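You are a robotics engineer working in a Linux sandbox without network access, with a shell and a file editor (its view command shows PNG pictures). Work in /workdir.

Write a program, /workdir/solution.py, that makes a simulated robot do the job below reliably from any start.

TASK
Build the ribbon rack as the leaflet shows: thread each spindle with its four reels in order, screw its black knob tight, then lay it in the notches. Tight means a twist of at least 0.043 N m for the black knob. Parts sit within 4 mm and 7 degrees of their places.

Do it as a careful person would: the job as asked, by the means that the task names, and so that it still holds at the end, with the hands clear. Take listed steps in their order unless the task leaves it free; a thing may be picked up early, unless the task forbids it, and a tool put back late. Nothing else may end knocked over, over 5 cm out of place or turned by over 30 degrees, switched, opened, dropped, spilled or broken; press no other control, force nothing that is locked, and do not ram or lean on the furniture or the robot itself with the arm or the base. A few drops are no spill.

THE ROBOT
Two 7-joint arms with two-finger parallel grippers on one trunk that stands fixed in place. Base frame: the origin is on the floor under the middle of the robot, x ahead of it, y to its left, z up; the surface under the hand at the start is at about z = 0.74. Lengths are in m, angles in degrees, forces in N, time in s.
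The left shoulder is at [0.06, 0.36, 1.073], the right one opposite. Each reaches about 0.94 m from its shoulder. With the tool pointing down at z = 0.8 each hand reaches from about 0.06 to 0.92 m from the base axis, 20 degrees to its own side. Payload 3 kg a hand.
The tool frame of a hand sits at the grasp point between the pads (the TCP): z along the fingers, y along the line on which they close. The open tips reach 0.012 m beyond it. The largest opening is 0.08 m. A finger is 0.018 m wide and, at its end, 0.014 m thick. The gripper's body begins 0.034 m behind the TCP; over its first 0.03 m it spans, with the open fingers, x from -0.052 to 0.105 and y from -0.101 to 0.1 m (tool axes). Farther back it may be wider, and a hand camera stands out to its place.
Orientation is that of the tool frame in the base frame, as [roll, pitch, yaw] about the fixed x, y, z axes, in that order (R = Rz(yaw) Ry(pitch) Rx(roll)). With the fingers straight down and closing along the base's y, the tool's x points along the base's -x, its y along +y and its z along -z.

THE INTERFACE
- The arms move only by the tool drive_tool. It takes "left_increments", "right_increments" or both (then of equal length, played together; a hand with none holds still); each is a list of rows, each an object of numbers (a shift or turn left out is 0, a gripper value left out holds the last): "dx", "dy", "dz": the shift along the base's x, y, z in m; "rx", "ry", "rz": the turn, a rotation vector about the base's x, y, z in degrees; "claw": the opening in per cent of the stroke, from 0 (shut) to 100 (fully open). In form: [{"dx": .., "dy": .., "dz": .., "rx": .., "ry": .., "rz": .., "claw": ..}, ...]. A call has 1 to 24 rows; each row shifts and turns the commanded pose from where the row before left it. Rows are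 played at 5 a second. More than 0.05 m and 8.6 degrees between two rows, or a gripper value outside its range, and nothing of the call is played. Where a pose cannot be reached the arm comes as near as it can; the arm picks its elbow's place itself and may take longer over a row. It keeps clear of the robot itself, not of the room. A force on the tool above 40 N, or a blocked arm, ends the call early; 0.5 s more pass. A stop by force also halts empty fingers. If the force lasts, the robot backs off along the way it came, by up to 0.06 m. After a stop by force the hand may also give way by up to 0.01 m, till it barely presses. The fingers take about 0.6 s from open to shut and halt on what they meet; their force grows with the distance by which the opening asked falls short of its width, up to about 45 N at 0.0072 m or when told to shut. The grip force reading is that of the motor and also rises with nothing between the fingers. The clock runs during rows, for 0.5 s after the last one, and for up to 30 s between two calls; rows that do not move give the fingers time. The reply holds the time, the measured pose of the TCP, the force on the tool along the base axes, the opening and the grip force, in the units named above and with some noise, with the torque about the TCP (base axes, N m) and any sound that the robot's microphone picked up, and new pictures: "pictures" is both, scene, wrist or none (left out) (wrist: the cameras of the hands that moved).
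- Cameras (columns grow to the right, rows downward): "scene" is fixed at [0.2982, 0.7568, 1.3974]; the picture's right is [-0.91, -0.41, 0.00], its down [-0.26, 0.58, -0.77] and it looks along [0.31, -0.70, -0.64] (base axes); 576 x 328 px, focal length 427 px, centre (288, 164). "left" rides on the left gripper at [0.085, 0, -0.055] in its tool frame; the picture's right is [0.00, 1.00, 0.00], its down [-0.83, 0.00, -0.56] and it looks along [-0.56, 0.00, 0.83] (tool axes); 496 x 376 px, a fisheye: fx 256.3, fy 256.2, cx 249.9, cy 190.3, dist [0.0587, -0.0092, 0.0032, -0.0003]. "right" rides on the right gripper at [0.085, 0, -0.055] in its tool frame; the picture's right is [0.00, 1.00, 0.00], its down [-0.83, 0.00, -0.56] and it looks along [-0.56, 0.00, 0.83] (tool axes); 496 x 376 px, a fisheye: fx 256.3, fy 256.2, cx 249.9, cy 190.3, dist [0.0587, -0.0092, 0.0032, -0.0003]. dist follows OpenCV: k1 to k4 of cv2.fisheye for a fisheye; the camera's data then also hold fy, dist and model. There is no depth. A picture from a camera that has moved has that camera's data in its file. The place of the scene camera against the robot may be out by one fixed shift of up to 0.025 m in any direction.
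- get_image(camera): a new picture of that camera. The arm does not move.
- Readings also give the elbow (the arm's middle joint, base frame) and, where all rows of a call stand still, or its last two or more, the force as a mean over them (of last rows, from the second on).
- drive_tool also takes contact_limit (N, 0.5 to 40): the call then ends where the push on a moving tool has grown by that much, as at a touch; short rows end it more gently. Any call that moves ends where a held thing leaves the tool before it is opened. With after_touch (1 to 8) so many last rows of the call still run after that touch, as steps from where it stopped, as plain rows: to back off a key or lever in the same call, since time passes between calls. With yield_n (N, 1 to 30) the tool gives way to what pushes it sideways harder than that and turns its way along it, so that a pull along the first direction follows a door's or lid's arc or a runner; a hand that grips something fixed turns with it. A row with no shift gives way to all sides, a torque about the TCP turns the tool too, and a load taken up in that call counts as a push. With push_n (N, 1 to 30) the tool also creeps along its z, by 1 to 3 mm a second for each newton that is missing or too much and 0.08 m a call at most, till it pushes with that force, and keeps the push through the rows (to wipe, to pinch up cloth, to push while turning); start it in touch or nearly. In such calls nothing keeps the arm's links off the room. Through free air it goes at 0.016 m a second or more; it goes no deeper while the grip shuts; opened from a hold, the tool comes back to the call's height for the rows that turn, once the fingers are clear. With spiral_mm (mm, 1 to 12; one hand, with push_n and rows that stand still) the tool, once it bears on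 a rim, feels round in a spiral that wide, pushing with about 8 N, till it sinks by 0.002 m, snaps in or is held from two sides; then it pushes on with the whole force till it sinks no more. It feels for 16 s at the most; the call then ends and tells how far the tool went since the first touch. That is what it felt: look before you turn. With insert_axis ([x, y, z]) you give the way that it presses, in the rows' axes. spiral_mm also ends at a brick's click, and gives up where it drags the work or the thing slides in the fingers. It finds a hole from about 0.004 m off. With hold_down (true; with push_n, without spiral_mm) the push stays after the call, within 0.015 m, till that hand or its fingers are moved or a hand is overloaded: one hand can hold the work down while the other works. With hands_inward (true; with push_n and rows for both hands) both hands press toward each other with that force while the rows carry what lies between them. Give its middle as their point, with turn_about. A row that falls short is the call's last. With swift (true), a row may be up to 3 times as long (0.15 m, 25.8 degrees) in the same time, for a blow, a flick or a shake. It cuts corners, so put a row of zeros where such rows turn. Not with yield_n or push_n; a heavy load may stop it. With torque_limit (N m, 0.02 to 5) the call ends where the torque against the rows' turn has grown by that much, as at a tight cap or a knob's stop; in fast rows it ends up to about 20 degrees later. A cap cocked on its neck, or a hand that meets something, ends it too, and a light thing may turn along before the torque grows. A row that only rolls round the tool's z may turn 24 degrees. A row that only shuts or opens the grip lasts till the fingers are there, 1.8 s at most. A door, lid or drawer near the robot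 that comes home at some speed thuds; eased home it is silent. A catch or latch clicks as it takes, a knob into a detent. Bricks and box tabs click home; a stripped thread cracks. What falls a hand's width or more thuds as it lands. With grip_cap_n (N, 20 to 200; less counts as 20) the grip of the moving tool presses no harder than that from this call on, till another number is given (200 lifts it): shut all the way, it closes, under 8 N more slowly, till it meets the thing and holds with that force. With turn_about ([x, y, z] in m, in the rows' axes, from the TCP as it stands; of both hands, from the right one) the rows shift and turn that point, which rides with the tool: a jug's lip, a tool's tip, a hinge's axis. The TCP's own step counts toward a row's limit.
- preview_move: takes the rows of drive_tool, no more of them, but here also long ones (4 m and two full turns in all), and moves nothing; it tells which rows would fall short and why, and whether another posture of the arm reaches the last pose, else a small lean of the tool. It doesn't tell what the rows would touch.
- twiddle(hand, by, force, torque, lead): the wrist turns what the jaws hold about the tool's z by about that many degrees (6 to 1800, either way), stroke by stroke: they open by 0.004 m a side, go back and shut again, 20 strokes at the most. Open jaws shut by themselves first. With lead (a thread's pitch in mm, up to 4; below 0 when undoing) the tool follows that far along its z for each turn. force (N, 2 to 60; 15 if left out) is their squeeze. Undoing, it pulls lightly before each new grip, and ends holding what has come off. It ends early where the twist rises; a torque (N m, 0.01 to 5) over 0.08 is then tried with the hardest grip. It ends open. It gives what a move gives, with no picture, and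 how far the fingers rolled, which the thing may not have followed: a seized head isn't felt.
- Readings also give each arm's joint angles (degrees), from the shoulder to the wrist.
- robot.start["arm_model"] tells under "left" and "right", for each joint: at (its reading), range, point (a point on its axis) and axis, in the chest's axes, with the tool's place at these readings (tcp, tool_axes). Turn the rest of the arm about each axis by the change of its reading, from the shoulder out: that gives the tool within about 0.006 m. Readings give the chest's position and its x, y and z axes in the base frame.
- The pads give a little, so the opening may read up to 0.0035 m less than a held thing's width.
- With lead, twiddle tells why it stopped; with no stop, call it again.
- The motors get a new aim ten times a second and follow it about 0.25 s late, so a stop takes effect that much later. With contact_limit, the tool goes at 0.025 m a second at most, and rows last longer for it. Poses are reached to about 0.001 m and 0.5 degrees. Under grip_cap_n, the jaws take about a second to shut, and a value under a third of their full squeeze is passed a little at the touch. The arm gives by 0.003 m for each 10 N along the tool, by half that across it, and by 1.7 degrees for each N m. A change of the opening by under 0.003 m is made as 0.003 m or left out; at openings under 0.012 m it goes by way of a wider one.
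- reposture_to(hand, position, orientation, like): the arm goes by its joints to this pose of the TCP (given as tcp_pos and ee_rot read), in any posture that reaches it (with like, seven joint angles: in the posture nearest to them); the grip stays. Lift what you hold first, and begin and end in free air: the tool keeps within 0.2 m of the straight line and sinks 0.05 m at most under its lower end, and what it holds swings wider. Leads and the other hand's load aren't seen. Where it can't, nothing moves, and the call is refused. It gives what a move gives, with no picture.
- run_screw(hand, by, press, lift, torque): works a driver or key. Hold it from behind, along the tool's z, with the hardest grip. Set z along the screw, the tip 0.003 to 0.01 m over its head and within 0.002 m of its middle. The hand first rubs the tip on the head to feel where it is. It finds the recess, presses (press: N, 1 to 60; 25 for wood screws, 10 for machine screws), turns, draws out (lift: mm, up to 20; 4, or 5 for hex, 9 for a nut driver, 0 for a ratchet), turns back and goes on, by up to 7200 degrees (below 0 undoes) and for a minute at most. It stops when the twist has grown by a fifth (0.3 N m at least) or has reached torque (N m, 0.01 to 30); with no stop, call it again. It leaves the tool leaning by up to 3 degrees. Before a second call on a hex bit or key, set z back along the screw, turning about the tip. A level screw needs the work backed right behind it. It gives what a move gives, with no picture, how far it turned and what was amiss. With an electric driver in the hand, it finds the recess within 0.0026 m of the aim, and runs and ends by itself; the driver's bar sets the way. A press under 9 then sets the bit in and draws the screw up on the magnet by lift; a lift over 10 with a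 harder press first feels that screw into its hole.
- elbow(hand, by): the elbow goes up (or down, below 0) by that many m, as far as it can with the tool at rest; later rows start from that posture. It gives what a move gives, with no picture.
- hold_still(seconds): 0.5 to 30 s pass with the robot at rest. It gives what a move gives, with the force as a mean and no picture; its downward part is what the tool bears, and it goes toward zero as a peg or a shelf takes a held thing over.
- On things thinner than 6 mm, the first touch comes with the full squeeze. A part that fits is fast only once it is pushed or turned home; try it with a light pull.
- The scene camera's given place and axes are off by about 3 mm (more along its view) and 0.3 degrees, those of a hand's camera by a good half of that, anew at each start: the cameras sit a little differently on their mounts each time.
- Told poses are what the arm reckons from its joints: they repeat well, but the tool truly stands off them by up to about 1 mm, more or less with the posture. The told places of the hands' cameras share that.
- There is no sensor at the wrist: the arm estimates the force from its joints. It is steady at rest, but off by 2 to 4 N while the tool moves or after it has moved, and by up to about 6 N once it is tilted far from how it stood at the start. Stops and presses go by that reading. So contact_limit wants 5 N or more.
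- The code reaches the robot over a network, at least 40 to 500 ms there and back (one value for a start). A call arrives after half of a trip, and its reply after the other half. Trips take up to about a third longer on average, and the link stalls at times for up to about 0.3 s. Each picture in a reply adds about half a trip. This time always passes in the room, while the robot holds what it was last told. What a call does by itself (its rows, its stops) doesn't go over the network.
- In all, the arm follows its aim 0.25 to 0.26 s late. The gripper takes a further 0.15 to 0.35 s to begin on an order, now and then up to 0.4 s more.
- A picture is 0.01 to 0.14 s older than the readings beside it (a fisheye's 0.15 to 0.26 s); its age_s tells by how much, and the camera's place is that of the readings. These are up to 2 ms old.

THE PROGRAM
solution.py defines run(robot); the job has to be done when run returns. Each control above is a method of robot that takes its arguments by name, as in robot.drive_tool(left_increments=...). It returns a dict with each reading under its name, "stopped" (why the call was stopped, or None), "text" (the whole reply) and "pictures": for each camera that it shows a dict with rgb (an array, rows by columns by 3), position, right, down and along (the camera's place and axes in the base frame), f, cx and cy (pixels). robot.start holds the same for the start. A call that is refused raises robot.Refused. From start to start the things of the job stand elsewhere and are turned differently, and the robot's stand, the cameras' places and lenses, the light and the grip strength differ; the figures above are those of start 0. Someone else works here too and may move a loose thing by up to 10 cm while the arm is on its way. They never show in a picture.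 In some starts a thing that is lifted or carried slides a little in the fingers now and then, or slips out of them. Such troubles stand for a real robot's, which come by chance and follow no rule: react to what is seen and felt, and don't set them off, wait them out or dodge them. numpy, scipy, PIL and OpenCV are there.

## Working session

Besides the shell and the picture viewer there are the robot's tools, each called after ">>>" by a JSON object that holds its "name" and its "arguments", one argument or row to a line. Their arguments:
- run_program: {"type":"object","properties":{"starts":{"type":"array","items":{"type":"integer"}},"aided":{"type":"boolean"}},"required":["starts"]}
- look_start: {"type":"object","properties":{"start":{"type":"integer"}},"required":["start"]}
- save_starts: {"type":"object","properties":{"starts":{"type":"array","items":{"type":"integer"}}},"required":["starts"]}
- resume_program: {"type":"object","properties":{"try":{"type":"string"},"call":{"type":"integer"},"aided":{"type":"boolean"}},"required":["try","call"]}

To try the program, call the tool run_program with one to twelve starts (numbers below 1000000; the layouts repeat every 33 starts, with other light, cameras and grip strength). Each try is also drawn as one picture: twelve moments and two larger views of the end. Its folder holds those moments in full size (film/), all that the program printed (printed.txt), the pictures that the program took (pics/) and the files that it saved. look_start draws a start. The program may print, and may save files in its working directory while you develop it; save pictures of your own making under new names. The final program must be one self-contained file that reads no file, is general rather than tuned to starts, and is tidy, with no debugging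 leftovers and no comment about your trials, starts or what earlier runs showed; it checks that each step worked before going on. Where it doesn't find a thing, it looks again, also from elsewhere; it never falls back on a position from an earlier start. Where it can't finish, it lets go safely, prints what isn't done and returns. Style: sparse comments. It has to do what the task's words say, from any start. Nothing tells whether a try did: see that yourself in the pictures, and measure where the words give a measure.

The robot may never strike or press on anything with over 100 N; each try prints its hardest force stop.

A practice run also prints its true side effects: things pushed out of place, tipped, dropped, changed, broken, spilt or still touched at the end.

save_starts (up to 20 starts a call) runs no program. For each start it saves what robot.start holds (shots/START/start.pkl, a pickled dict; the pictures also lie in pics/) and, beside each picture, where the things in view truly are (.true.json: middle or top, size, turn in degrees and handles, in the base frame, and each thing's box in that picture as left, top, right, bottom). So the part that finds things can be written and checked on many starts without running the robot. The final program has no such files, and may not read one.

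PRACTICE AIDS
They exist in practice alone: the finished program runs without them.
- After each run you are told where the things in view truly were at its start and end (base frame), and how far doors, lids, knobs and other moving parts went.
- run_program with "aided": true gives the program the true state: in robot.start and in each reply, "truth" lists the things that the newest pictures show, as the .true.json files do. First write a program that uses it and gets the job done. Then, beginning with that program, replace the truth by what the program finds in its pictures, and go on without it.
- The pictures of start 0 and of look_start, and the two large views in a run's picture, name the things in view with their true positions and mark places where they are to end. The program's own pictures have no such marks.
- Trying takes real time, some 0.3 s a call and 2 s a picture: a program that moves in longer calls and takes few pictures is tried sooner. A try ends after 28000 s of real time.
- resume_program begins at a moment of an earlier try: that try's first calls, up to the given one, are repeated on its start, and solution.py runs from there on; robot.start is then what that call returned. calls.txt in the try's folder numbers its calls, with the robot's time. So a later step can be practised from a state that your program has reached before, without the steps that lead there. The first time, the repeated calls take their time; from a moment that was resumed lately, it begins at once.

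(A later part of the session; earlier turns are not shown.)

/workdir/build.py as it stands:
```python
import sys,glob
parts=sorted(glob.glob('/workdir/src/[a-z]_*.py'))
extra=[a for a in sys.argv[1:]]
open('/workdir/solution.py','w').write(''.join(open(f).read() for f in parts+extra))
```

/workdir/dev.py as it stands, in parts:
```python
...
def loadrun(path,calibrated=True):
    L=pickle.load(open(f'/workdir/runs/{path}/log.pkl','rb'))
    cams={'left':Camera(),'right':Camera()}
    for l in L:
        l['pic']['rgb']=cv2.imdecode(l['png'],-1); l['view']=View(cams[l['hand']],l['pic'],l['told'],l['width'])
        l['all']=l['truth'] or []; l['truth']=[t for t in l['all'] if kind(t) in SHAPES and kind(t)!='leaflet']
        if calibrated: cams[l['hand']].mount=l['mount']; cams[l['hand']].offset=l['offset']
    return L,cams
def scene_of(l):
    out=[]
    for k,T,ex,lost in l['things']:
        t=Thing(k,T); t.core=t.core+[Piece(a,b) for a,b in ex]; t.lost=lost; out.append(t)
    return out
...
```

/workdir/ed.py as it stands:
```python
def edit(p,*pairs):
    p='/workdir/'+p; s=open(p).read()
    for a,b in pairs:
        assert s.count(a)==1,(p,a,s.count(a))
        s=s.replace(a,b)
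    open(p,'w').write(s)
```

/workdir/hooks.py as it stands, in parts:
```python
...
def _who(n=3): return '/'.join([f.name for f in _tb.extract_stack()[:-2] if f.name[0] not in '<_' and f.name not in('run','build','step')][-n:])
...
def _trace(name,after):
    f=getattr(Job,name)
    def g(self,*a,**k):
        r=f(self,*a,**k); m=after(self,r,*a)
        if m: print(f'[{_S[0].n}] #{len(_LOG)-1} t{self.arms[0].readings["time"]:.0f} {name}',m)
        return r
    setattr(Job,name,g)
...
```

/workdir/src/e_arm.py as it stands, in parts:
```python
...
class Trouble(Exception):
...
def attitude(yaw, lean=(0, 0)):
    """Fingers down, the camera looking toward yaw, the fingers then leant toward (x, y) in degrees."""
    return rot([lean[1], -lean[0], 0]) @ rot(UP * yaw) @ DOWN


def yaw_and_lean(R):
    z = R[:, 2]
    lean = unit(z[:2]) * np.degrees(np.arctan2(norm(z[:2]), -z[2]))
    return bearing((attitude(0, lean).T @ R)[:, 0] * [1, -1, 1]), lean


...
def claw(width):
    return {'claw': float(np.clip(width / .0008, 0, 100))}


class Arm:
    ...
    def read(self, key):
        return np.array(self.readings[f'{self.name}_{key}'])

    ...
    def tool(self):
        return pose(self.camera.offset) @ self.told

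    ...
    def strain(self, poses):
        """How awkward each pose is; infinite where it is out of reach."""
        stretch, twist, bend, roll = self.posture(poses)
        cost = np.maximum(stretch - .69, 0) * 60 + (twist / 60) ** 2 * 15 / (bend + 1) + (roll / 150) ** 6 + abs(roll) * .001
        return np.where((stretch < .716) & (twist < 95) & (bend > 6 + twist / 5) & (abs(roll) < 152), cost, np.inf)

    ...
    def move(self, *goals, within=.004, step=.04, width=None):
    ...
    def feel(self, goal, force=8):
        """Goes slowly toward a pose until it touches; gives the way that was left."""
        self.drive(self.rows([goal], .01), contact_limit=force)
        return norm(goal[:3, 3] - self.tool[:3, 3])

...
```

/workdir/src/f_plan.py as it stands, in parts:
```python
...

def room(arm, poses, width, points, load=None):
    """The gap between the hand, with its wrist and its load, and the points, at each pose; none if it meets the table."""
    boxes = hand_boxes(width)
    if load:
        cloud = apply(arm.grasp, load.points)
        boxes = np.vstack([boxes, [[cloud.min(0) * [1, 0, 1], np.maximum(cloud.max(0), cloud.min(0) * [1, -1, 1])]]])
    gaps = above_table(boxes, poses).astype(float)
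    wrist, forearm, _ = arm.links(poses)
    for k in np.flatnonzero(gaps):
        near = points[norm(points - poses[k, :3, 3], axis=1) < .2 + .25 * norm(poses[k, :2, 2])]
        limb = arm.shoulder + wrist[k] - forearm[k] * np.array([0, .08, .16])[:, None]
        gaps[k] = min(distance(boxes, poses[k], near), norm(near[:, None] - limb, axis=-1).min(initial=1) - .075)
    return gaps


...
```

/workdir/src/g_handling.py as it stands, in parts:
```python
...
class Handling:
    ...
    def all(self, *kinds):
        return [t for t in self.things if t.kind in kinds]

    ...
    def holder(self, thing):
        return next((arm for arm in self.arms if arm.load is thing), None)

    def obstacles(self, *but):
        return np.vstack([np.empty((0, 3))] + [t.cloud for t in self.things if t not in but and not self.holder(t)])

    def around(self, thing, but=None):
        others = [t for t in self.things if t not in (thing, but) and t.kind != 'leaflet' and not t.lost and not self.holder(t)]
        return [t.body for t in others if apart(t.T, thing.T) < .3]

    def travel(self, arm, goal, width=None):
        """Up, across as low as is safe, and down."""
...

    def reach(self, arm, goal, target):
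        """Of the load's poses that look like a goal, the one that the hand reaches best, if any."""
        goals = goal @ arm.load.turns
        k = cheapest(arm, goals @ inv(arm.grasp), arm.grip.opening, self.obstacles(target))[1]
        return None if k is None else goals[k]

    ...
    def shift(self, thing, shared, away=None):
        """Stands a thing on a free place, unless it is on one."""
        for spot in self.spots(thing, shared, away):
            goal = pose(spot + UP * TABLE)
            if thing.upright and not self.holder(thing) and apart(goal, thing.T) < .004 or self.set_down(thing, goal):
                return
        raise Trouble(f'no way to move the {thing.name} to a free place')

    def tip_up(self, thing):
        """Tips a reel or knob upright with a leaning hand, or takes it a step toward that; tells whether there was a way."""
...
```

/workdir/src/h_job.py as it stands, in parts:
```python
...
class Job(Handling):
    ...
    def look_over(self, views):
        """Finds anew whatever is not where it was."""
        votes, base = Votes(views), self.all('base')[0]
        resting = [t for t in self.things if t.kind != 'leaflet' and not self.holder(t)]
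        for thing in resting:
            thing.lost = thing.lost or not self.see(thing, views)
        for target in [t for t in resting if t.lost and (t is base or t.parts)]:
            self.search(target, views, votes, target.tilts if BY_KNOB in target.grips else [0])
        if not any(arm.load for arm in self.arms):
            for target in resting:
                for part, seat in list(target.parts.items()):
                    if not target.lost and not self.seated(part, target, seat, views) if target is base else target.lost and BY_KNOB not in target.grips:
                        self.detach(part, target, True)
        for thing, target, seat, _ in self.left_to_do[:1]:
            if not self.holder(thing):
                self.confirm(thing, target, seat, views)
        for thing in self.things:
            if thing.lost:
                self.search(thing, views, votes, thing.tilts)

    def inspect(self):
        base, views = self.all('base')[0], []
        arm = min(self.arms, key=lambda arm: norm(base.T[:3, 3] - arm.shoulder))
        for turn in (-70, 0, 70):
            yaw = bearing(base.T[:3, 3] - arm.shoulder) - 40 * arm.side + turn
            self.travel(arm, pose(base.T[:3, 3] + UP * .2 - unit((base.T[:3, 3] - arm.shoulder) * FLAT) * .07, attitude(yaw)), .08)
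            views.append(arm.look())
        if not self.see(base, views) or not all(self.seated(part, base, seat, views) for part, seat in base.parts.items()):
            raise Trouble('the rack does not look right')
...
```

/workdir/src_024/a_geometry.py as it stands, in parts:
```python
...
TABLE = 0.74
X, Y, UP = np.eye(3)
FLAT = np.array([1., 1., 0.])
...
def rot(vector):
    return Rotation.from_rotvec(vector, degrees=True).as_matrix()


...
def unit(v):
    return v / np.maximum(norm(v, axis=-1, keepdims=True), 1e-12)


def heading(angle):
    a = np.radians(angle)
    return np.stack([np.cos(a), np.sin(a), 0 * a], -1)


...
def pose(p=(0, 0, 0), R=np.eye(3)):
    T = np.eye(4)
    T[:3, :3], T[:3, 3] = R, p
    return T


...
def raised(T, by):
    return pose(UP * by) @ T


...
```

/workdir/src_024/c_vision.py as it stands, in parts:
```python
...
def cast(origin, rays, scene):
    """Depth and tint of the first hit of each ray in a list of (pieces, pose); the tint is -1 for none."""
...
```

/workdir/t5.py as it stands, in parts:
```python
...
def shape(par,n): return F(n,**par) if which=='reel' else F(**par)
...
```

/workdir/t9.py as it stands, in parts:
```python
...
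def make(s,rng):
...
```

View /workdir/runs/031_start33/film.png

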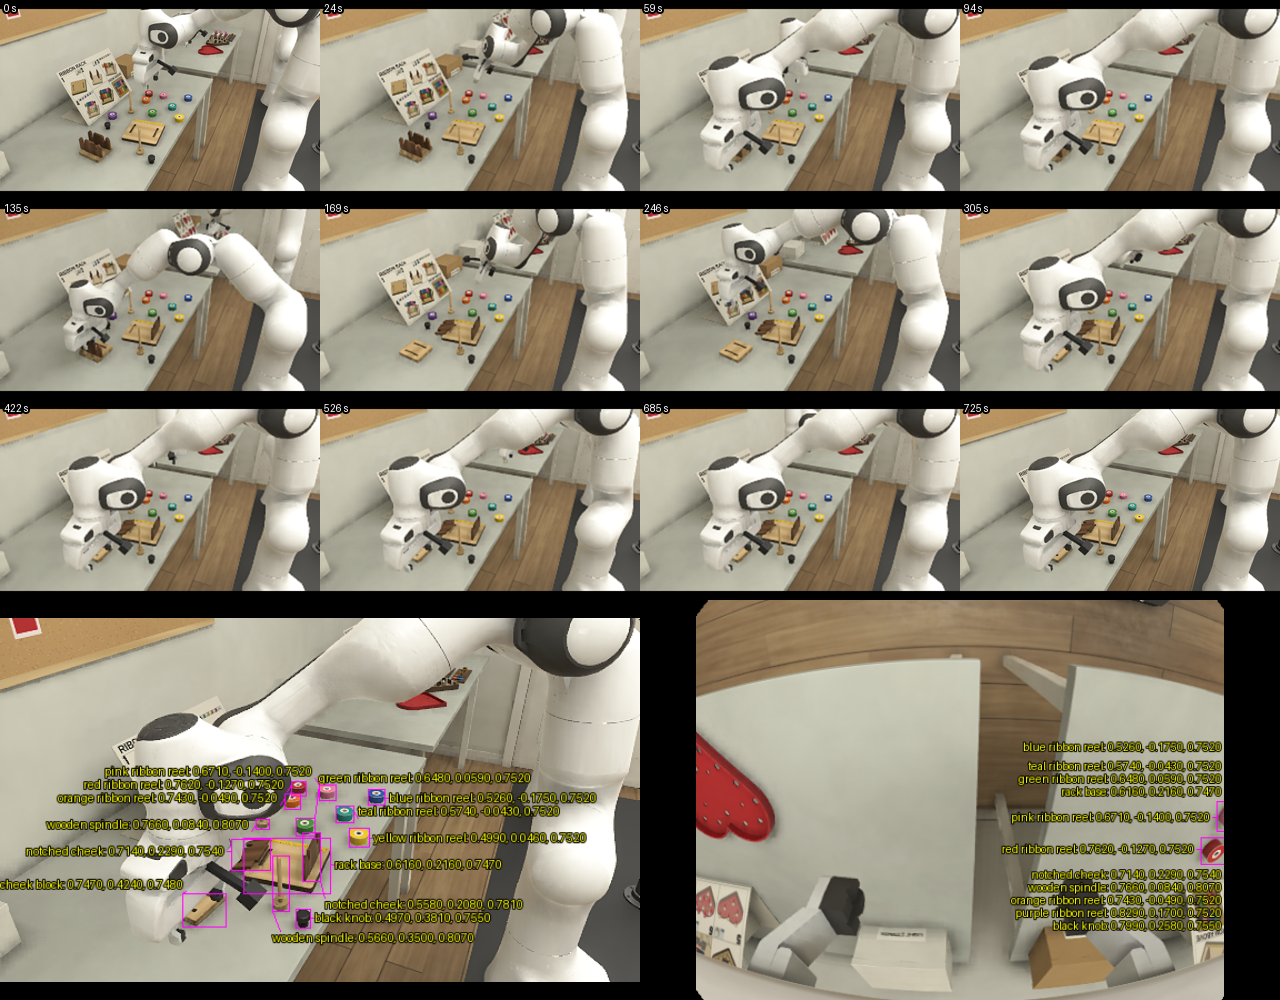

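```bash
cd /workdir && for f in runs/0{17,21,24,25,31}_start*/printed.txt; do grep -A6 "left the tool" $f | grep -E "left the tool|slipped|search" | sed -E "s/.*drive_tool ([a-z_\/]*).*row ([0-9]+) .*/\1 row \2/; s/Trouble: the (.*) slipped out./\1/; s/.*search ([a-z]*) lost ([A-Za-z]*) (\[[^]]*\]) tilt ([0-9]*).*/\2 \3 \4/" | tr '\n' ' ' | sed "s|^\(.\)|$(basename $(dirname $f)) \1|;s|\(.\)$|\1\n|"; done; cat t14.py; sed -n 1,12p runs/031_start33/calls.txt | cut -c1-200; grep -n "^ *94\b" runs/031_start33/calls.txt | cut -c1-300
```

```text
017_start1 travel/move/drive row 5 yellow reel False [ 0.6831 -0.0607  0.74  ] 0 
017_start23 travel/move/drive row 9 orange reel False [ 0.6883 -0.2783  0.74  ] 0 
017_start3 travel/move/drive row 5 green reel False [ 0.7322 -0.2392  0.74  ] 0 
021_start10 travel/move/drive row 4 orange reel False [ 0.5287 -0.0562  0.74  ] 0 travel/move/drive row 7 pink reel 
021_start4 travel/move/drive row 11 yellow reel False [ 0.6808 -0.1042  0.74  ] 0 
021_start7 travel/move/drive row 15 back spindle True [0.5753 0.1329 0.9594] 89 
024_start15 travel/move/drive row 5 back spindle False [0.8128 0.133  0.7651] 90 
024_start20 travel/move/drive row 4 red reel travel/move/drive row 10 green reel 
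024_start7 travel/move/drive row 5 teal reel travel/move/drive row 12 blue reel 
025_start32 travel/move/drive row 24 cheek False [ 0.6466 -0.0255  0.7445] 90 
031_start33 travel/move/drive row 14 cheek False [0.6804 0.2252 0.7644] 108 
031_start34 travel/move/drive row 4 cheek False [0.7934 0.2368 0.7468] 1 
031_start39 travel/move/drive row 4 orange reel False [ 0.825  -0.2788  0.74  ] 0 
031_start43 travel/move/drive row 5 red reel 
# offline: can the planner recover parts that lie in odd ways?
from t9 import *
rng=np.random.default_rng(int(sys.argv[1])); N=int(sys.argv[2])
cases=[('knob',90),('knob',180),('red',90),('spindle',96.3),('cheek',90)]
if sys.argv[3:]: cases=[cases[int(i)] for i in sys.argv[3:]]
for k,tilt in cases:
    out=[]; t0=time.time()
    for n in range(N):
        J=None
        while not J: J=make(int(rng.integers(33)),rng)
        t=J.all(k)[0]; base=J.all('base')[0]; ob=cKDTree(J.obstacles(t)*FLAT)
        while True:
            t.T=pose((rng.uniform(.5,.86),rng.uniform(-.4,.45),0),rot(UP*rng.uniform(0,360)))@t.resting(tilt)
            if ob.query(t.cloud*FLAT)[0].min()>.008 and t.cloud[:,0].min()>.475: break
        p=t.T[:2,3].round(2)
        try:
            if k=='cheek':
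                g=base.T@SLOTS[0]; arm=J.fetch(t,g,base); J.lower(arm,J.reach(arm,g,base),base)
            elif k=='spindle': J.shift(t,True)
            else:
                sp=J.all('spindle')[0]; J.fetch(t,raised(sp.T,TIP),sp,[g for g in t.grips if g.T[2,2]<-.99] if k=='knob' else None)
        except Trouble as e: J.log.append(f'!!{p}')
        out.append(' '.join(x for x in J.log if x[0]!='>'))
    print(k,tilt,'%.0fs'%((time.time()-t0)/N),'fails',sum('!!' in o for o in out),'of',N,'\n   ',' | '.join(out),flush=True)
1 3.1 s drive_tool
2 4.3 s drive_tool
3 6.0 s drive_tool
4 7.0 s drive_tool
5 7.8 s drive_tool
6 7.9 s get_image
7 9.8 s drive_tool
8 10.8 s drive_tool
9 11.6 s drive_tool
10 11.7 s get_image
11 14.1 s drive_tool
12 14.9 s drive_tool
94:94 141.7 s drive_tool
```

```bash
cd /workdir && cat > /tmp/e1.py <<'EOF'
from ed import edit
edit('src/f_plan.py',
("""def room(arm,""","""def ground(points, bodies):
    \"\"\"The height of what stands at each point's place, seen from above.\"\"\"
    eye = np.array([.7, 0, 50])
    rays = unit(points.reshape(-1, 3) - eye)
    return np.maximum(eye[2] + cast(eye, rays, bodies)[0] * rays[:, 2], TABLE).reshape(points.shape[:-1])


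def room(arm,"""))
edit('src/g_handling.py',
("""    def reach(self, arm, goal, target):""","""    def plan_shove(self, thing):
        \"\"\"The cheapest (cost, arm, tool poses) for pushing a thing toward free room with shut fingers.\"\"\"
        best, cloud, points, others = (np.inf, None, None), thing.cloud, self.obstacles(thing), self.around(thing)
        middle, free = cloud.mean(0), cKDTree(points * FLAT)
        for angle, count in itertools.product(range(0, 360, 15), (6, 10, 14)):
            steps = heading(angle) * np.arange(count)[:, None, None] * .01
            ahead, aside = ((cloud - middle) @ rot(UP * angle))[:, :2].T
            rear = ahead[abs(aside) < .015].min()
            path, moved = middle + heading(angle) * (rear - .02) + steps, cloud + steps
            tip = ground(path + heading(np.arange(0, 360, 45)) * .017, others).max() + .003
            if tip > cloud[(abs(aside) < .015) & (ahead < rear + .01), 2].max() - .004:
                continue
            cost = 300 * (ground(moved, others) > moved[..., 2] + .003).mean() + count / 10
            cost += (max(.05 - free.query(moved[-1] * FLAT)[0].min(), 0) / .015) ** 2 + (max(.54 - moved[-1, :, 0].min(), 0) / .015) ** 2
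            for arm, turn in itertools.product(self.arms, range(0, 360, 90)):
                way = np.array([pose(p * FLAT + UP * (tip + .012), attitude(angle + turn)) for p in path[:, 0]])
                total = cost + arm.strain(way).max()
                if total < best[0] and min(room(arm, way, 0, points[points[:, 2] > tip]).min(), room(arm, way[:1], 0, cloud)[0]) > .004:
                    best = total, arm, way
        return best

    def reach(self, arm, goal, target):"""),
("""                return
        raise Trouble(f'no way to move the {thing.name} to a free place')
""","""                return
        if not self.holder(thing):
            self.shove(thing)
        raise Trouble(f'no way to stand the {thing.name} on a free place')

    def shove(self, thing):
        _, arm, way = self.plan_shove(thing)
        if arm:
            self.travel(arm, raised(way[0], .06), .002)
            thing.lost = True
            if arm.feel(way[0]) < .004:
                arm.feel(way[-1], 12)
            arm.move(raised(arm.tool, .06))
"""))
EOF
PYTHONPATH=. python3 /tmp/e1.py && cat > t20.py <<'EOF'
from t9 import *
L,_=loadrun('031_start33'); J=make(0,np.random.default_rng(0)); J.things=scene_of(L[36])
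t=J.all('cheek')[0]; print(t.T[:3,3]); t0=time.time()
c,arm,way=J.plan_shove(t); print(c,arm.name,way[0][:3,3],way[-1][:3,3],yaw_and_lean(way[0][:3,:3]),time.time()-t0)
EOF
python3 t20.py
cat > ex20.py <<'EOF'


_P={'cheek':.6,'spindle':.35,'knob':.3}; _DONE=[]; _G=[None,None]; _RNG=[None]
_dr=Arm.drive
def _d(self,rows,**opt):
    t=self.load
    if _RNG[0] is None: _RNG[0]=np.random.default_rng(int(abs(self.readings['left_tcp_pos'][0]*1e4+self.readings['right_tcp_pos'][1]*1e5))+int(self.readings['pictures']['left']['rgb'].sum()))
    if t and not opt and 'travel' in _who(3):
        key=(self.name,id(t),id(self.grip))
        if _G[0]!=key: _G[:]=key,(int(_RNG[0].integers(2,22)) if (t,bool(t.parts)) not in _DONE and len(_DONE)<4 and _RNG[0].random()<_P.get(t.kind,.06) else None)
        if _G[1] is not None:
            k=_G[1]
            if k<len(rows)-1:
                rows=[dict(r) for r in rows[:k+4]]; rows[k].update(claw(self.width+.007)); _G[1]=None; _DONE.append((t,bool(t.parts)))
                self.load=None; _dr(self,rows); t.T=self.tool@self.grasp; t.lost=True
                raise Trouble(f'TEST dropped the {t.name} ({len(t.parts)} parts) at {t.T[:3,3].round(3)} row {k}')
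            _G[1]=max(k-len(rows),0)
    return _dr(self,rows,**opt)
Arm.drive=_d
EOF
cat >> hooks.py <<'EOF'
_trace('shove',lambda s,r,t:f'{t.kind} pushed {t.lost}')
EOF
python3 build.py hooks.py
```

```text
[0.6804 0.2252 0.7644]
8.527351383296258 left [0.6757 0.1564 0.769 ] [0.7007 0.1997 0.769 ] (np.float64(-30.00000000000003), array([0., 0.])) 0.3220648765563965
```

```bash
cd /workdir && python3 - <<'EOF'
s=open('ex20.py').read()
s=s.replace("    if t and not opt and","    if not _DONE and any('base' in x['name'] and x['centre'][:2]==[.616,.216] for x in self.readings.get('truth') or []): _DONE.extend([0]*4)\n    if t and not opt and")
open('ex20.py','w').write(s)
EOF
python3 build.py hooks.py ex20.py && python3 -c "import solution"
```

```text
(no output)
```

>>> {"name": "run_program", "arguments": {
  "starts": [33,45,46,47,48,49,50,51,52,53,54,55],
  "aided": true
}}

```text
start 33: the program ran to its end; ended at 1197 s after 769 calls; force stops 0; side effects: none; picture: runs/032_start33/film.png
truly, at the start (base frame, m): rack base middle [0.616, 0.216, 0.747], turned 8.0 degrees; notched cheek middle [0.749, 0.45, 0.783], turned -95.0 degrees; notched cheek middle [0.744, 0.397, 0.783], turned -95.0 degrees; wooden spindle middle [0.766, 0.084, 0.807], turned 10.0 degrees; red ribbon reel middle [0.762, -0.127, 0.752], turned -57.0 degrees; orange ribbon reel middle [0.743, -0.049, 0.752], turned 87.0 degrees; yellow ribbon reel middle [0.499, 0.046, 0.752], turned -175.0 degrees; green ribbon reel middle [0.648, 0.059, 0.752], turned 41.0 degrees; wooden spindle middle [0.566, 0.35, 0.807], turned 152.0 degrees; teal ribbon reel middle [0.574, -0.043, 0.752], turned 148.0 degrees; blue ribbon reel middle [0.526, -0.175, 0.752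], turned 7.0 degrees; purple ribbon reel middle [0.829, 0.17, 0.752], turned -45.0 degrees; pink ribbon reel middle [0.671, -0.14, 0.752], turned -145.0 degrees; black knob middle [0.799, 0.258, 0.755], turned -168.0 degrees; black knob middle [0.497, 0.381, 0.755], turned -86.0 degrees; cheek block middle [0.747, 0.424, 0.748], turned -95.0 degrees
truly, at the end (base frame, m): rack base middle [0.616, 0.217, 0.747], turned 8.0 degrees; notched cheek middle [0.674, 0.225, 0.781], turned -172.0 degrees; notched cheek middle [0.558, 0.209, 0.781], turned -172.0 degrees; wooden spindle middle [0.609, 0.181, 0.796], turned 98.0 degrees; red ribbon reel middle [0.584, 0.177, 0.795], turned 98.0 degrees; orange ribbon reel middle [0.61, 0.181, 0.795], turned -81.0 degrees; yellow ribbon reel middle [0.634, 0.185, 0.795], turned -81.0 degrees; green ribbon reel middle [0.658, 0.188, 0.795], turned 98.0 degrees; wooden spindle middle [0.599, 0.249, 0.796], turned 99.0 degrees; teal ribbon reel middle [0.574, 0.245, 0.795], turned 99.0 degrees; blue ribbon reel middle [0.598, 0.249, 0.795], turned 99.0 degrees; purple ribbon reel middle [0.624, 0.253, 0.795], turned -81.0 degrees; pink ribbon reel middle [0.648, 0.256, 0.795], turned -81.0 degrees; black knob middle [0.685, 0.192, 0.796], turned -81.0 degrees; black knob middle [0.675, 0.26, 0.796], turned 97.0 degrees; cheek block middle [0.747, 0.424, 0.748], turned -95.0 degrees

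start 45: the program ran to its end; ended at 1234 s after 724 calls; force stops 0; side effects: none; picture: runs/032_start45/film.png
truly, at the start (base frame, m): rack base middle [0.683, 0.098, 0.747], turned -95.0 degrees; notched cheek middle [0.731, 0.296, 0.783], turned -104.0 degrees; notched cheek middle [0.718, 0.243, 0.783], turned -104.0 degrees; wooden spindle middle [0.832, 0.073, 0.807], turned -123.0 degrees; red ribbon reel middle [0.792, -0.185, 0.752], turned 53.0 degrees; orange ribbon reel middle [0.529, -0.35, 0.752], turned -1.0 degrees; yellow ribbon reel middle [0.62, -0.062, 0.752], turned 137.0 degrees; green ribbon reel middle [0.786, -0.076, 0.752], turned 58.0 degrees; wooden spindle middle [0.571, 0.476, 0.807], turned -122.0 degrees; teal ribbon reel middle [0.674, -0.218, 0.752], turned -168.0 degrees; blue ribbon reel middle [0.547, -0.191, 0.752], turned 105.0 degrees; purple ribbon reel middle [0.624, -0.318, 0.752], turned 112.0 degrees; pink ribbon reel middle [0.526, 0.138, 0.752], turned -2.0 degrees; black knob middle [0.539, -0.002, 0.755], turned 28.0 degrees; black knob middle [0.831, 0.177, 0.755], turned 87.0 degrees; cheek block middle [0.725, 0.27, 0.748], turned -104.0 degrees
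truly, at the end (base frame, m): rack base middle [0.683, 0.098, 0.747], turned -95.0 degrees; notched cheek middle [0.678, 0.039, 0.781], turned -94.0 degrees; notched cheek middle [0.687, 0.156, 0.781], turned -95.0 degrees; wooden spindle middle [0.65, 0.113, 0.796], turned 175.0 degrees; red ribbon reel middle [0.652, 0.138, 0.795], turned -5.0 degrees; orange ribbon reel middle [0.65, 0.115, 0.795], turned -5.0 degrees; yellow ribbon reel middle [0.648, 0.088, 0.795], turned -6.0 degrees; green ribbon reel middle [0.646, 0.064, 0.795], turned -5.0 degrees; wooden spindle middle [0.718, 0.107, 0.796], turned 175.0 degrees; teal ribbon reel middle [0.72, 0.132, 0.795], turned 175.0 degrees; blue ribbon reel middle [0.718, 0.106, 0.795], turned -4.0 degrees; purple ribbon reel middle [0.716, 0.082, 0.795], turned -4.0 degrees; pink ribbon reel middle [0.714, 0.058, 0.795], turned -5.0 degrees; black knob middle [0.644, 0.036, 0.796], turned -5.0 degrees; black knob middle [0.712, 0.031, 0.796], turned -4.0 degrees

start 46: the program ran to its end; ended at 703 s after 450 calls; force stops 0; side effects: none; picture: runs/032_start46/film.png
truly, at the start (base frame, m): rack base middle [0.659, 0.104, 0.747], turned 85.0 degrees; notched cheek middle [0.695, 0.323, 0.783], turned -96.0 degrees; notched cheek middle [0.69, 0.269, 0.783], turned -96.0 degrees; wooden spindle middle [0.569, 0.428, 0.807], turned -53.0 degrees; red ribbon reel middle [0.614, -0.058, 0.752], turned -73.0 degrees; orange ribbon reel middle [0.56, -0.174, 0.752], turned 20.0 degrees; yellow ribbon reel middle [0.695, -0.158, 0.752], turned -148.0 degrees; green ribbon reel middle [0.502, 0.244, 0.752], turned -177.0 degrees; wooden spindle middle [0.505, 0.503, 0.807], turned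 161.0 degrees; teal ribbon reel middle [0.831, -0.189, 0.752], turned -111.0 degrees; blue ribbon reel middle [0.698, -0.071, 0.752], turned 69.0 degrees; purple ribbon reel middle [0.816, -0.064, 0.752], turned -51.0 degrees; pink ribbon reel middle [0.825, 0.102, 0.752], turned 126.0 degrees; black knob middle [0.503, 0.162, 0.755], turned -88.0 degrees; black knob middle [0.821, 0.324, 0.755], turned -34.0 degrees; cheek block middle [0.692, 0.296, 0.748], turned -96.0 degrees
truly, at the end (base frame, m): rack base middle [0.659, 0.104, 0.747], turned 85.0 degrees; notched cheek middle [0.695, 0.323, 0.783], turned -96.0 degrees; notched cheek middle [0.664, 0.142, 0.758], turned 54.0 degrees; wooden spindle middle [0.569, 0.428, 0.807], turned -53.0 degrees; red ribbon reel middle [0.614, -0.058, 0.752], turned -73.0 degrees; orange ribbon reel middle [0.56, -0.174, 0.752], turned 20.0 degrees; yellow ribbon reel middle [0.695, -0.158, 0.752], turned -148.0 degrees; green ribbon reel middle [0.502, 0.244, 0.752], turned -177.0 degrees; wooden spindle middle [0.505, 0.503, 0.807], turned 161.0 degrees; teal ribbon reel middle [0.831, -0.189, 0.752], turned -111.0 degrees; blue ribbon reel middle [0.698, -0.071, 0.752], turned 69.0 degrees; purple ribbon reel middle [0.816, -0.064, 0.752], turned -51.0 degrees; pink ribbon reel middle [0.825, 0.102, 0.752], turned 126.0 degrees; black knob middle [0.503, 0.162, 0.755], turned -88.0 degrees; black knob middle [0.821, 0.324, 0.755], turned -34.0 degrees

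start 47: the program ran to its end; ended at 1205 s after 797 calls; force stops 0; side effects: none; picture: runs/032_start47/film.png
truly, at the start (base frame, m): rack base middle [0.662, 0.21, 0.747], turned -80.0 degrees; notched cheek middle [0.75, 0.453, 0.783], turned -85.0 degrees; notched cheek middle [0.754, 0.399, 0.783], turned -85.0 degrees; wooden spindle middle [0.798, 0.24, 0.807], turned 32.0 degrees; red ribbon reel middle [0.632, -0.049, 0.752], turned 164.0 degrees; orange ribbon reel middle [0.715, -0.036, 0.752], turned -20.0 degrees; yellow ribbon reel middle [0.731, -0.169, 0.752], turned -84.0 degrees; green ribbon reel middle [0.567, 0.032, 0.752], turned -129.0 degrees; wooden spindle middle [0.55, 0.438, 0.807], turned 163.0 degrees; teal ribbon reel middle [0.522, -0.137, 0.752], turned 149.0 degrees; blue ribbon reel middle [0.507, 0.26, 0.752], turned -46.0 degrees; purple ribbon reel middle [0.633, -0.138, 0.752], turned 104.0 degrees; pink ribbon reel middle [0.518, 0.169, 0.752], turned -162.0 degrees; black knob middle [0.546, -0.04, 0.755], turned -93.0 degrees; black knob middle [0.649, 0.387, 0.755], turned 175.0 degrees; cheek block middle [0.752, 0.426, 0.748], turned -85.0 degrees
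truly, at the end (base frame, m): rack base middle [0.662, 0.21, 0.747], turned -80.0 degrees; notched cheek middle [0.652, 0.268, 0.781], turned -80.0 degrees; notched cheek middle [0.673, 0.152, 0.781], turned -80.0 degrees; wooden spindle middle [0.627, 0.216, 0.796], turned 10.0 degrees; red ribbon reel middle [0.623, 0.241, 0.795], turned -170.0 degrees; orange ribbon reel middle [0.628, 0.215, 0.795], turned 10.0 degrees; yellow ribbon reel middle [0.632, 0.191, 0.795], turned -170.0 degrees; green ribbon reel middle [0.636, 0.167, 0.795], turned -170.0 degrees; wooden spindle middle [0.694, 0.227, 0.796], turned 10.0 degrees; teal ribbon reel middle [0.689, 0.252, 0.795], turned -170.0 degrees; blue ribbon reel middle [0.694, 0.226, 0.795], turned 10.0 degrees; purple ribbon reel middle [0.698, 0.202, 0.795], turned -170.0 degrees; pink ribbon reel middle [0.702, 0.178, 0.795], turned -170.0 degrees; black knob middle [0.641, 0.14, 0.796], turned 10.0 degrees; black knob middle [0.707, 0.151, 0.796], turned 10.0 degrees; cheek block middle [0.752, 0.429, 0.748], turned -86.0 degrees

start 48: the program ran to its end; ended at 1736 s after 985 calls; force stops 0; side effects: none; picture: runs/032_start48/film.png
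truly, at the start (base frame, m): rack base middle [0.67, 0.065, 0.747], turned -95.0 degrees; notched cheek middle [0.75, 0.263, 0.783], turned -91.0 degrees; notched cheek middle [0.748, 0.209, 0.783], turned -91.0 degrees; wooden spindle middle [0.623, 0.2, 0.807], turned -93.0 degrees; red ribbon reel middle [0.54, -0.182, 0.752], turned 85.0 degrees; orange ribbon reel middle [0.565, -0.295, 0.752], turned -104.0 degrees; yellow ribbon reel middle [0.688, -0.25, 0.752], turned 96.0 degrees; green ribbon reel middle [0.776, -0.123, 0.752], turned -9.0 degrees; wooden spindle middle [0.822, 0.102, 0.807], turned -125.0 degrees; teal ribbon reel middle [0.808, -0.245, 0.752], turned 111.0 degrees; blue ribbon reel middle [0.525, 0.108, 0.752], turned 75.0 degrees; purple ribbon reel middle [0.522, -0.085, 0.752], turned 70.0 degrees; pink ribbon reel middle [0.647, -0.116, 0.752], turned -93.0 degrees; black knob middle [0.532, 0.184, 0.755], turned -15.0 degrees; black knob middle [0.665, 0.342, 0.755], turned -95.0 degrees; cheek block middle [0.749, 0.236, 0.748], turned -91.0 degrees
truly, at the end (base frame, m): rack base middle [0.673, 0.064, 0.747], turned -95.0 degrees; notched cheek middle [0.667, 0.006, 0.781], turned -95.0 degrees; notched cheek middle [0.678, 0.123, 0.781], turned -95.0 degrees; wooden spindle middle [0.707, 0.074, 0.796], turned -5.0 degrees; red ribbon reel middle [0.642, 0.104, 0.795], turned -5.0 degrees; orange ribbon reel middle [0.64, 0.078, 0.795], turned 175.0 degrees; yellow ribbon reel middle [0.638, 0.054, 0.795], turned -5.0 degrees; green ribbon reel middle [0.636, 0.03, 0.795], turned -5.0 degrees; wooden spindle middle [0.64, 0.079, 0.796], turned 175.0 degrees; teal ribbon reel middle [0.709, 0.099, 0.795], turned 175.0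 degrees; blue ribbon reel middle [0.707, 0.075, 0.795], turned -5.0 degrees; purple ribbon reel middle [0.705, 0.049, 0.795], turned 175.0 degrees; pink ribbon reel middle [0.703, 0.024, 0.795], turned -5.0 degrees; black knob middle [0.7, -0.003, 0.796], turned 175.0 degrees; black knob middle [0.633, 0.002, 0.796], turned 175.0 degrees

start 49: the program ran to its end; ended at 752 s after 459 calls; force stops 0; side effects: none; picture: runs/032_start49/film.png
truly, at the start (base frame, m): rack base middle [0.689, 0.118, 0.747], turned -69.0 degrees; notched cheek middle [0.838, 0.337, 0.783], turned -100.0 degrees; notched cheek middle [0.829, 0.284, 0.783], turned -100.0 degrees; wooden spindle middle [0.595, 0.27, 0.807], turned 10.0 degrees; red ribbon reel middle [0.741, -0.304, 0.752], turned -142.0 degrees; orange ribbon reel middle [0.591, -0.126, 0.752], turned 29.0 degrees; yellow ribbon reel middle [0.533, 0.027, 0.752], turned 92.0 degrees; green ribbon reel middle [0.85, 0.025, 0.752], turned 89.0 degrees; wooden spindle middle [0.535, 0.15, 0.807], turned -158.0 degrees; teal ribbon reel middle [0.68, -0.158, 0.752], turned 168.0 degrees; blue ribbon reel middle [0.716, -0.063, 0.752], turned -57.0 degrees; purple ribbon reel middle [0.847, -0.127, 0.752], turned -85.0 degrees; pink ribbon reel middle [0.567, -0.256, 0.752], turned -93.0 degrees; black knob middle [0.567, 0.351, 0.755], turned -106.0 degrees; black knob middle [0.661, 0.33, 0.755], turned 106.0 degrees; cheek block middle [0.833, 0.31, 0.748], turned -100.0 degrees
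truly, at the end (base frame, m): rack base middle [0.689, 0.118, 0.747], turned -69.0 degrees; notched cheek middle [0.838, 0.337, 0.783], turned -100.0 degrees; notched cheek middle [0.838, 0.145, 0.744], turned -177.0 degrees; wooden spindle middle [0.595, 0.27, 0.807], turned 10.0 degrees; red ribbon reel middle [0.741, -0.304, 0.752], turned -142.0 degrees; orange ribbon reel middle [0.591, -0.126, 0.752], turned 29.0 degrees; yellow ribbon reel middle [0.533, 0.027, 0.752], turned 92.0 degrees; green ribbon reel middle [0.85, 0.025, 0.752], turned 89.0 degrees; wooden spindle middle [0.535, 0.15, 0.807], turned -158.0 degrees; teal ribbon reel middle [0.68, -0.158, 0.752], turned 168.0 degrees; blue ribbon reel middle [0.716, -0.063, 0.752], turned -57.0 degrees; purple ribbon reel middle [0.847, -0.127, 0.752], turned -85.0 degrees; pink ribbon reel middle [0.567, -0.256, 0.752], turned -93.0 degrees; black knob middle [0.567, 0.351, 0.755], turned -106.0 degrees; black knob middle [0.661, 0.33, 0.755], turned 106.0 degrees

start 50: the program ran to its end; ended at 1576 s after 817 calls; force stops 0; side effects: rack spindle on the floor; rack reel red on the floor; rack reel orange on the floor; rack reel yellow on the floor; rack reel green on the floor; rack knob on the floor; picture: runs/032_start50/film.png
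truly, at the start (base frame, m): rack base middle [0.657, 0.024, 0.747], turned -90.0 degrees; notched cheek middle [0.691, 0.217, 0.783], turned -98.0 degrees; notched cheek middle [0.683, 0.164, 0.783], turned -98.0 degrees; wooden spindle middle [0.531, 0.146, 0.807], turned -172.0 degrees; red ribbon reel middle [0.519, -0.06, 0.752], turned 77.0 degrees; orange ribbon reel middle [0.712, -0.44, 0.752], turned -176.0 degrees; yellow ribbon reel middle [0.627, -0.278, 0.752], turned 5.0 degrees; green ribbon reel middle [0.603, -0.448, 0.752], turned -138.0 degrees; wooden spindle middle [0.507, 0.226, 0.807], turned 145.0 degrees; teal ribbon reel middle [0.844, -0.359, 0.752], turned -15.0 degrees; blue ribbon reel middle [0.71, -0.243, 0.752], turned 164.0 degrees; purple ribbon reel middle [0.587, -0.158, 0.752], turned 70.0 degrees; pink ribbon reel middle [0.843, 0.038, 0.752], turned 19.0 degrees; black knob middle [0.513, 0.023, 0.755], turned 101.0 degrees; black knob middle [0.588, 0.22, 0.755], turned 173.0 degrees; cheek block middle [0.687, 0.191, 0.748], turned -98.0 degrees
truly, at the end (base frame, m): rack base middle [0.656, 0.024, 0.747], turned -90.0 degrees; notched cheek middle [0.656, -0.036, 0.781], turned -90.0 degrees; notched cheek middle [0.656, 0.083, 0.781], turned -90.0 degrees; wooden spindle middle [0.172, -0.36, 0.024], turned -57.0 degrees; red ribbon reel middle [0.151, -0.374, 0.024], turned -56.0 degrees; orange ribbon reel middle [0.171, -0.361, 0.024], turned -56.0 degrees; yellow ribbon reel middle [0.193, -0.347, 0.025], turned 123.0 degrees; green ribbon reel middle [0.212, -0.333, 0.024], turned 123.0 degrees; wooden spindle middle [0.507, 0.226, 0.807], turned 145.0 degrees; teal ribbon reel middle [0.844, -0.359,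 0.752], turned -15.0 degrees; blue ribbon reel middle [0.71, -0.243, 0.752], turned 164.0 degrees; purple ribbon reel middle [0.587, -0.158, 0.752], turned 70.0 degrees; pink ribbon reel middle [0.843, 0.038, 0.752], turned 19.0 degrees; black knob middle [0.237, -0.318, 0.025], turned 100.0 degrees; black knob middle [0.588, 0.22, 0.755], turned 173.0 degrees

start 51: the program ran to its end; ended at 2116 s after 1219 calls; force stops 0; side effects: none; picture: runs/032_start51/film.png
truly, at the start (base frame, m): rack base middle [0.736, -0.004, 0.747], turned -83.0 degrees; notched cheek middle [0.691, 0.194, 0.783], turned -104.0 degrees; notched cheek middle [0.678, 0.142, 0.783], turned -104.0 degrees; wooden spindle middle [0.683, -0.151, 0.807], turned 43.0 degrees; red ribbon reel middle [0.531, -0.203, 0.752], turned -28.0 degrees; orange ribbon reel middle [0.648, -0.231, 0.752], turned -177.0 degrees; yellow ribbon reel middle [0.762, -0.38, 0.752], turned 69.0 degrees; green ribbon reel middle [0.554, -0.309, 0.752], turned 142.0 degrees; wooden spindle middle [0.567, 0.247, 0.807], turned -37.0 degrees; teal ribbon reel middle [0.526, -0.032, 0.752], turned 31.0 degrees; blue ribbon reel middle [0.504, -0.11, 0.752], turned -86.0 degrees; purple ribbon reel middle [0.74, -0.24, 0.752], turned -11.0 degrees; pink ribbon reel middle [0.564, 0.067, 0.752], turned 65.0 degrees; black knob middle [0.669, 0.403, 0.755], turned 166.0 degrees; black knob middle [0.582, 0.385, 0.755], turned 107.0 degrees; cheek block middle [0.684, 0.168, 0.748], turned -104.0 degrees
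truly, at the end (base frame, m): rack base middle [0.736, -0.004, 0.747], turned -83.0 degrees; notched cheek middle [0.728, 0.054, 0.781], turned 98.0 degrees; notched cheek middle [0.743, -0.063, 0.781], turned 97.0 degrees; wooden spindle middle [0.7, 0.004, 0.796], turned 7.0 degrees; red ribbon reel middle [0.697, 0.029, 0.795], turned 7.0 degrees; orange ribbon reel middle [0.7, 0.006, 0.795], turned 7.0 degrees; yellow ribbon reel middle [0.703, -0.02, 0.795], turned -173.0 degrees; green ribbon reel middle [0.706, -0.044, 0.795], turned -173.0 degrees; wooden spindle middle [0.767, 0.013, 0.796], turned -173.0 degrees; teal ribbon reel middle [0.764, 0.038, 0.795], turned -173.0 degrees; blue ribbon reel middle [0.767, 0.014, 0.795], turned -173.0 degrees; purple ribbon reel middle [0.77, -0.01, 0.795], turned 7.0 degrees; pink ribbon reel middle [0.773, -0.034, 0.795], turned 7.0 degrees; black knob middle [0.71, -0.072, 0.796], turned -173.0 degrees; black knob middle [0.777, -0.064, 0.796], turned -173.0 degrees

start 52: the program ran to its end; ended at 737 s after 435 calls; force stops 0; side effects: none; picture: runs/032_start52/film.png
truly, at the start (base frame, m): rack base middle [0.773, 0.073, 0.747], turned 11.0 degrees; notched cheek middle [0.729, 0.357, 0.783], turned -95.0 degrees; notched cheek middle [0.724, 0.303, 0.783], turned -95.0 degrees; wooden spindle middle [0.573, 0.005, 0.807], turned -41.0 degrees; red ribbon reel middle [0.681, -0.08, 0.752], turned 138.0 degrees; orange ribbon reel middle [0.832, -0.279, 0.752], turned -178.0 degrees; yellow ribbon reel middle [0.865, -0.072, 0.752], turned 87.0 degrees; green ribbon reel middle [0.589, 0.128, 0.752], turned 12.0 degrees; wooden spindle middle [0.682, 0.215, 0.807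], turned 178.0 degrees; teal ribbon reel middle [0.612, -0.277, 0.752], turned 4.0 degrees; blue ribbon reel middle [0.584, -0.075, 0.752], turned -65.0 degrees; purple ribbon reel middle [0.724, -0.229, 0.752], turned -14.0 degrees; pink ribbon reel middle [0.863, -0.165, 0.752], turned 96.0 degrees; black knob middle [0.58, 0.067, 0.755], turned 92.0 degrees; black knob middle [0.558, 0.23, 0.755], turned 132.0 degrees; cheek block middle [0.727, 0.33, 0.748], turned -95.0 degrees
truly, at the end (base frame, m): rack base middle [0.773, 0.073, 0.747], turned 11.0 degrees; notched cheek middle [0.729, 0.357, 0.783], turned -95.0 degrees; notched cheek middle [0.739, 0.307, 0.76], turned 0.0 degrees; wooden spindle middle [0.573, 0.005, 0.807], turned -41.0 degrees; red ribbon reel middle [0.681, -0.08, 0.752], turned 138.0 degrees; orange ribbon reel middle [0.832, -0.279, 0.752], turned -178.0 degrees; yellow ribbon reel middle [0.865, -0.072, 0.752], turned 87.0 degrees; green ribbon reel middle [0.589, 0.128, 0.752], turned 12.0 degrees; wooden spindle middle [0.682, 0.215, 0.807], turned 178.0 degrees; teal ribbon reel middle [0.612, -0.277, 0.752], turned 4.0 degrees; blue ribbon reel middle [0.584, -0.075, 0.752], turned -65.0 degrees; purple ribbon reel middle [0.724, -0.229, 0.752], turned -14.0 degrees; pink ribbon reel middle [0.863, -0.165, 0.752], turned 96.0 degrees; black knob middle [0.58, 0.067, 0.755], turned 92.0 degrees; black knob middle [0.558, 0.23, 0.755], turned 132.0 degrees

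start 53: the program ran to its end; ended at 1821 s after 1196 calls; force stops 0; side effects: none; picture: runs/032_start53/film.png
truly, at the start (base frame, m): rack base middle [0.68, 0.19, 0.747], turned -90.0 degrees; notched cheek middle [0.749, 0.427, 0.783], turned -51.0 degrees; notched cheek middle [0.783, 0.385, 0.783], turned -51.0 degrees; wooden spindle middle [0.653, 0.33, 0.807], turned 110.0 degrees; red ribbon reel middle [0.536, -0.022, 0.752], turned -82.0 degrees; orange ribbon reel middle [0.745, -0.22, 0.752], turned -71.0 degrees; yellow ribbon reel middle [0.523, 0.188, 0.752], turned -129.0 degrees; green ribbon reel middle [0.835, 0.067, 0.752], turned 106.0 degrees; wooden spindle middle [0.564, 0.489, 0.807], turned 160.0 degrees; teal ribbon reel middle [0.819, 0.196, 0.752], turned 95.0 degrees; blue ribbon reel middle [0.829, -0.043, 0.752], turned 80.0 degrees; purple ribbon reel middle [0.636, -0.099, 0.752], turned 16.0 degrees; pink ribbon reel middle [0.637, -0.005, 0.752], turned -29.0 degrees; black knob middle [0.6, 0.412, 0.755], turned -134.0 degrees; black knob middle [0.548, 0.346, 0.755], turned 73.0 degrees; cheek block middle [0.766, 0.406, 0.748], turned -51.0 degrees
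truly, at the end (base frame, m): rack base middle [0.679, 0.19, 0.747], turned -90.0 degrees; notched cheek middle [0.679, 0.131, 0.781], turned -90.0 degrees; notched cheek middle [0.679, 0.249, 0.781], turned -90.0 degrees; wooden spindle middle [0.645, 0.202, 0.796], turned 0.0 degrees; red ribbon reel middle [0.645, 0.227, 0.795], turned 0.0 degrees; orange ribbon reel middle [0.645, 0.201, 0.795], turned -180.0 degrees; yellow ribbon reel middle [0.645, 0.176, 0.795], turned 180.0 degrees; green ribbon reel middle [0.645, 0.152, 0.795], turned 180.0 degrees; wooden spindle middle [0.713, 0.202, 0.796], turned 0.0 degrees; teal ribbon reel middle [0.713, 0.227, 0.795], turned 0.0 degrees; blue ribbon reel middle [0.713, 0.203, 0.795], turned -180.0 degrees; purple ribbon reel middle [0.713, 0.178, 0.795], turned 0.0 degrees; pink ribbon reel middle [0.713, 0.154, 0.795], turned 0.0 degrees; black knob middle [0.713, 0.125, 0.796], turned -180.0 degrees; black knob middle [0.645, 0.125, 0.796], turned 180.0 degrees; cheek block middle [0.766, 0.406, 0.748], turned -51.0 degrees

start 54: the program ran to its end; ended at 1702 s after 926 calls; force stops 0; side effects: none; picture: runs/032_start54/film.png
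truly, at the start (base frame, m): rack base middle [0.687, 0.11, 0.747], turned -91.0 degrees; notched cheek middle [0.787, 0.319, 0.783], turned -82.0 degrees; notched cheek middle [0.795, 0.265, 0.783], turned -82.0 degrees; wooden spindle middle [0.563, 0.365, 0.807], turned 55.0 degrees; red ribbon reel middle [0.623, -0.074, 0.752], turned -140.0 degrees; orange ribbon reel middle [0.726, -0.229, 0.752], turned 180.0 degrees; yellow ribbon reel middle [0.685, -0.341, 0.752], turned 38.0 degrees; green ribbon reel middle [0.786, -0.157, 0.752], turned 176.0 degrees; wooden spindle middle [0.552, 0.269, 0.807], turned -111.0 degrees; teal ribbon reel middle [0.537, 0.014, 0.752], turned 42.0 degrees; blue ribbon reel middle [0.569, -0.205, 0.752], turned 95.0 degrees; purple ribbon reel middle [0.827, 0.099, 0.752], turned -35.0 degrees; pink ribbon reel middle [0.798, -0.058, 0.752], turned 71.0 degrees; black knob middle [0.652, 0.295, 0.755], turned 5.0 degrees; black knob middle [0.566, 0.186, 0.755], turned 12.0 degrees; cheek block middle [0.791, 0.292, 0.748], turned -82.0 degrees
truly, at the end (base frame, m): rack base middle [0.687, 0.11, 0.747], turned -91.0 degrees; notched cheek middle [0.688, 0.169, 0.781], turned -91.0 degrees; notched cheek middle [0.686, 0.051, 0.781], turned -91.0 degrees; wooden spindle middle [0.721, 0.121, 0.796], turned 179.0 degrees; red ribbon reel middle [0.654, 0.149, 0.795], turned 179.0 degrees; orange ribbon reel middle [0.654, 0.123, 0.795], turned 179.0 degrees; yellow ribbon reel middle [0.653, 0.099, 0.795], turned -1.0 degrees; green ribbon reel middle [0.653, 0.074, 0.795], turned 179.0 degrees; wooden spindle middle [0.654, 0.123, 0.796], turned 179.0 degrees; teal ribbon reel middle [0.721, 0.146, 0.795], turned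 179.0 degrees; blue ribbon reel middle [0.72, 0.121, 0.795], turned -1.0 degrees; purple ribbon reel middle [0.72, 0.096, 0.795], turned 179.0 degrees; pink ribbon reel middle [0.719, 0.071, 0.795], turned 179.0 degrees; black knob middle [0.652, 0.046, 0.796], turned -1.0 degrees; black knob middle [0.719, 0.044, 0.796], turned -1.0 degrees

start 55: the program ran to its end; ended at 2124 s after 1253 calls; force stops 0; side effects: none; picture: runs/032_start55/film.png
truly, at the start (base frame, m): rack base middle [0.68, -0.01, 0.747], turned -90.0 degrees; notched cheek middle [0.66, 0.195, 0.783], turned -106.0 degrees; notched cheek middle [0.646, 0.143, 0.783], turned -106.0 degrees; wooden spindle middle [0.721, 0.34, 0.807], turned -14.0 degrees; red ribbon reel middle [0.543, -0.001, 0.752], turned -103.0 degrees; orange ribbon reel middle [0.7, -0.443, 0.752], turned -68.0 degrees; yellow ribbon reel middle [0.626, -0.206, 0.752], turned 74.0 degrees; green ribbon reel middle [0.848, 0.025, 0.752], turned -45.0 degrees; wooden spindle middle [0.642, 0.322, 0.807], turned -86.0 degrees; teal ribbon reel middle [0.811, -0.205, 0.752], turned 89.0 degrees; blue ribbon reel middle [0.53, -0.341, 0.752], turned -158.0 degrees; purple ribbon reel middle [0.531, -0.209, 0.752], turned 37.0 degrees; pink ribbon reel middle [0.629, -0.336, 0.752], turned 17.0 degrees; black knob middle [0.546, 0.146, 0.755], turned 20.0 degrees; black knob middle [0.525, 0.212, 0.755], turned 0.0 degrees; cheek block middle [0.653, 0.169, 0.748], turned -106.0 degrees
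truly, at the end (base frame, m): rack base middle [0.678, -0.011, 0.747], turned -90.0 degrees; notched cheek middle [0.679, -0.07, 0.781], turned -90.0 degrees; notched cheek middle [0.678, 0.048, 0.781], turned -90.0 degrees; wooden spindle middle [0.625, 0.166, 0.766], turned 2.0 degrees; red ribbon reel middle [0.644, 0.026, 0.795], turned -180.0 degrees; orange ribbon reel middle [0.645, -0.001, 0.795], turned -179.0 degrees; yellow ribbon reel middle [0.645, -0.025, 0.795], turned 1.0 degrees; green ribbon reel middle [0.645, -0.049, 0.795], turned 1.0 degrees; wooden spindle middle [0.645, 0.0, 0.796], turned -179.0 degrees; teal ribbon reel middle [0.811, -0.205, 0.752], turned 89.0 degrees; blue ribbon reel middle [0.53, -0.341, 0.752], turned -158.0 degrees; purple ribbon reel middle [0.531, -0.209, 0.752], turned 37.0 degrees; pink ribbon reel middle [0.629, -0.336, 0.752], turned 17.0 degrees; black knob middle [0.546, 0.146, 0.755], turned 20.0 degrees; black knob middle [0.645, -0.077, 0.796], turned 1.0 degrees
```

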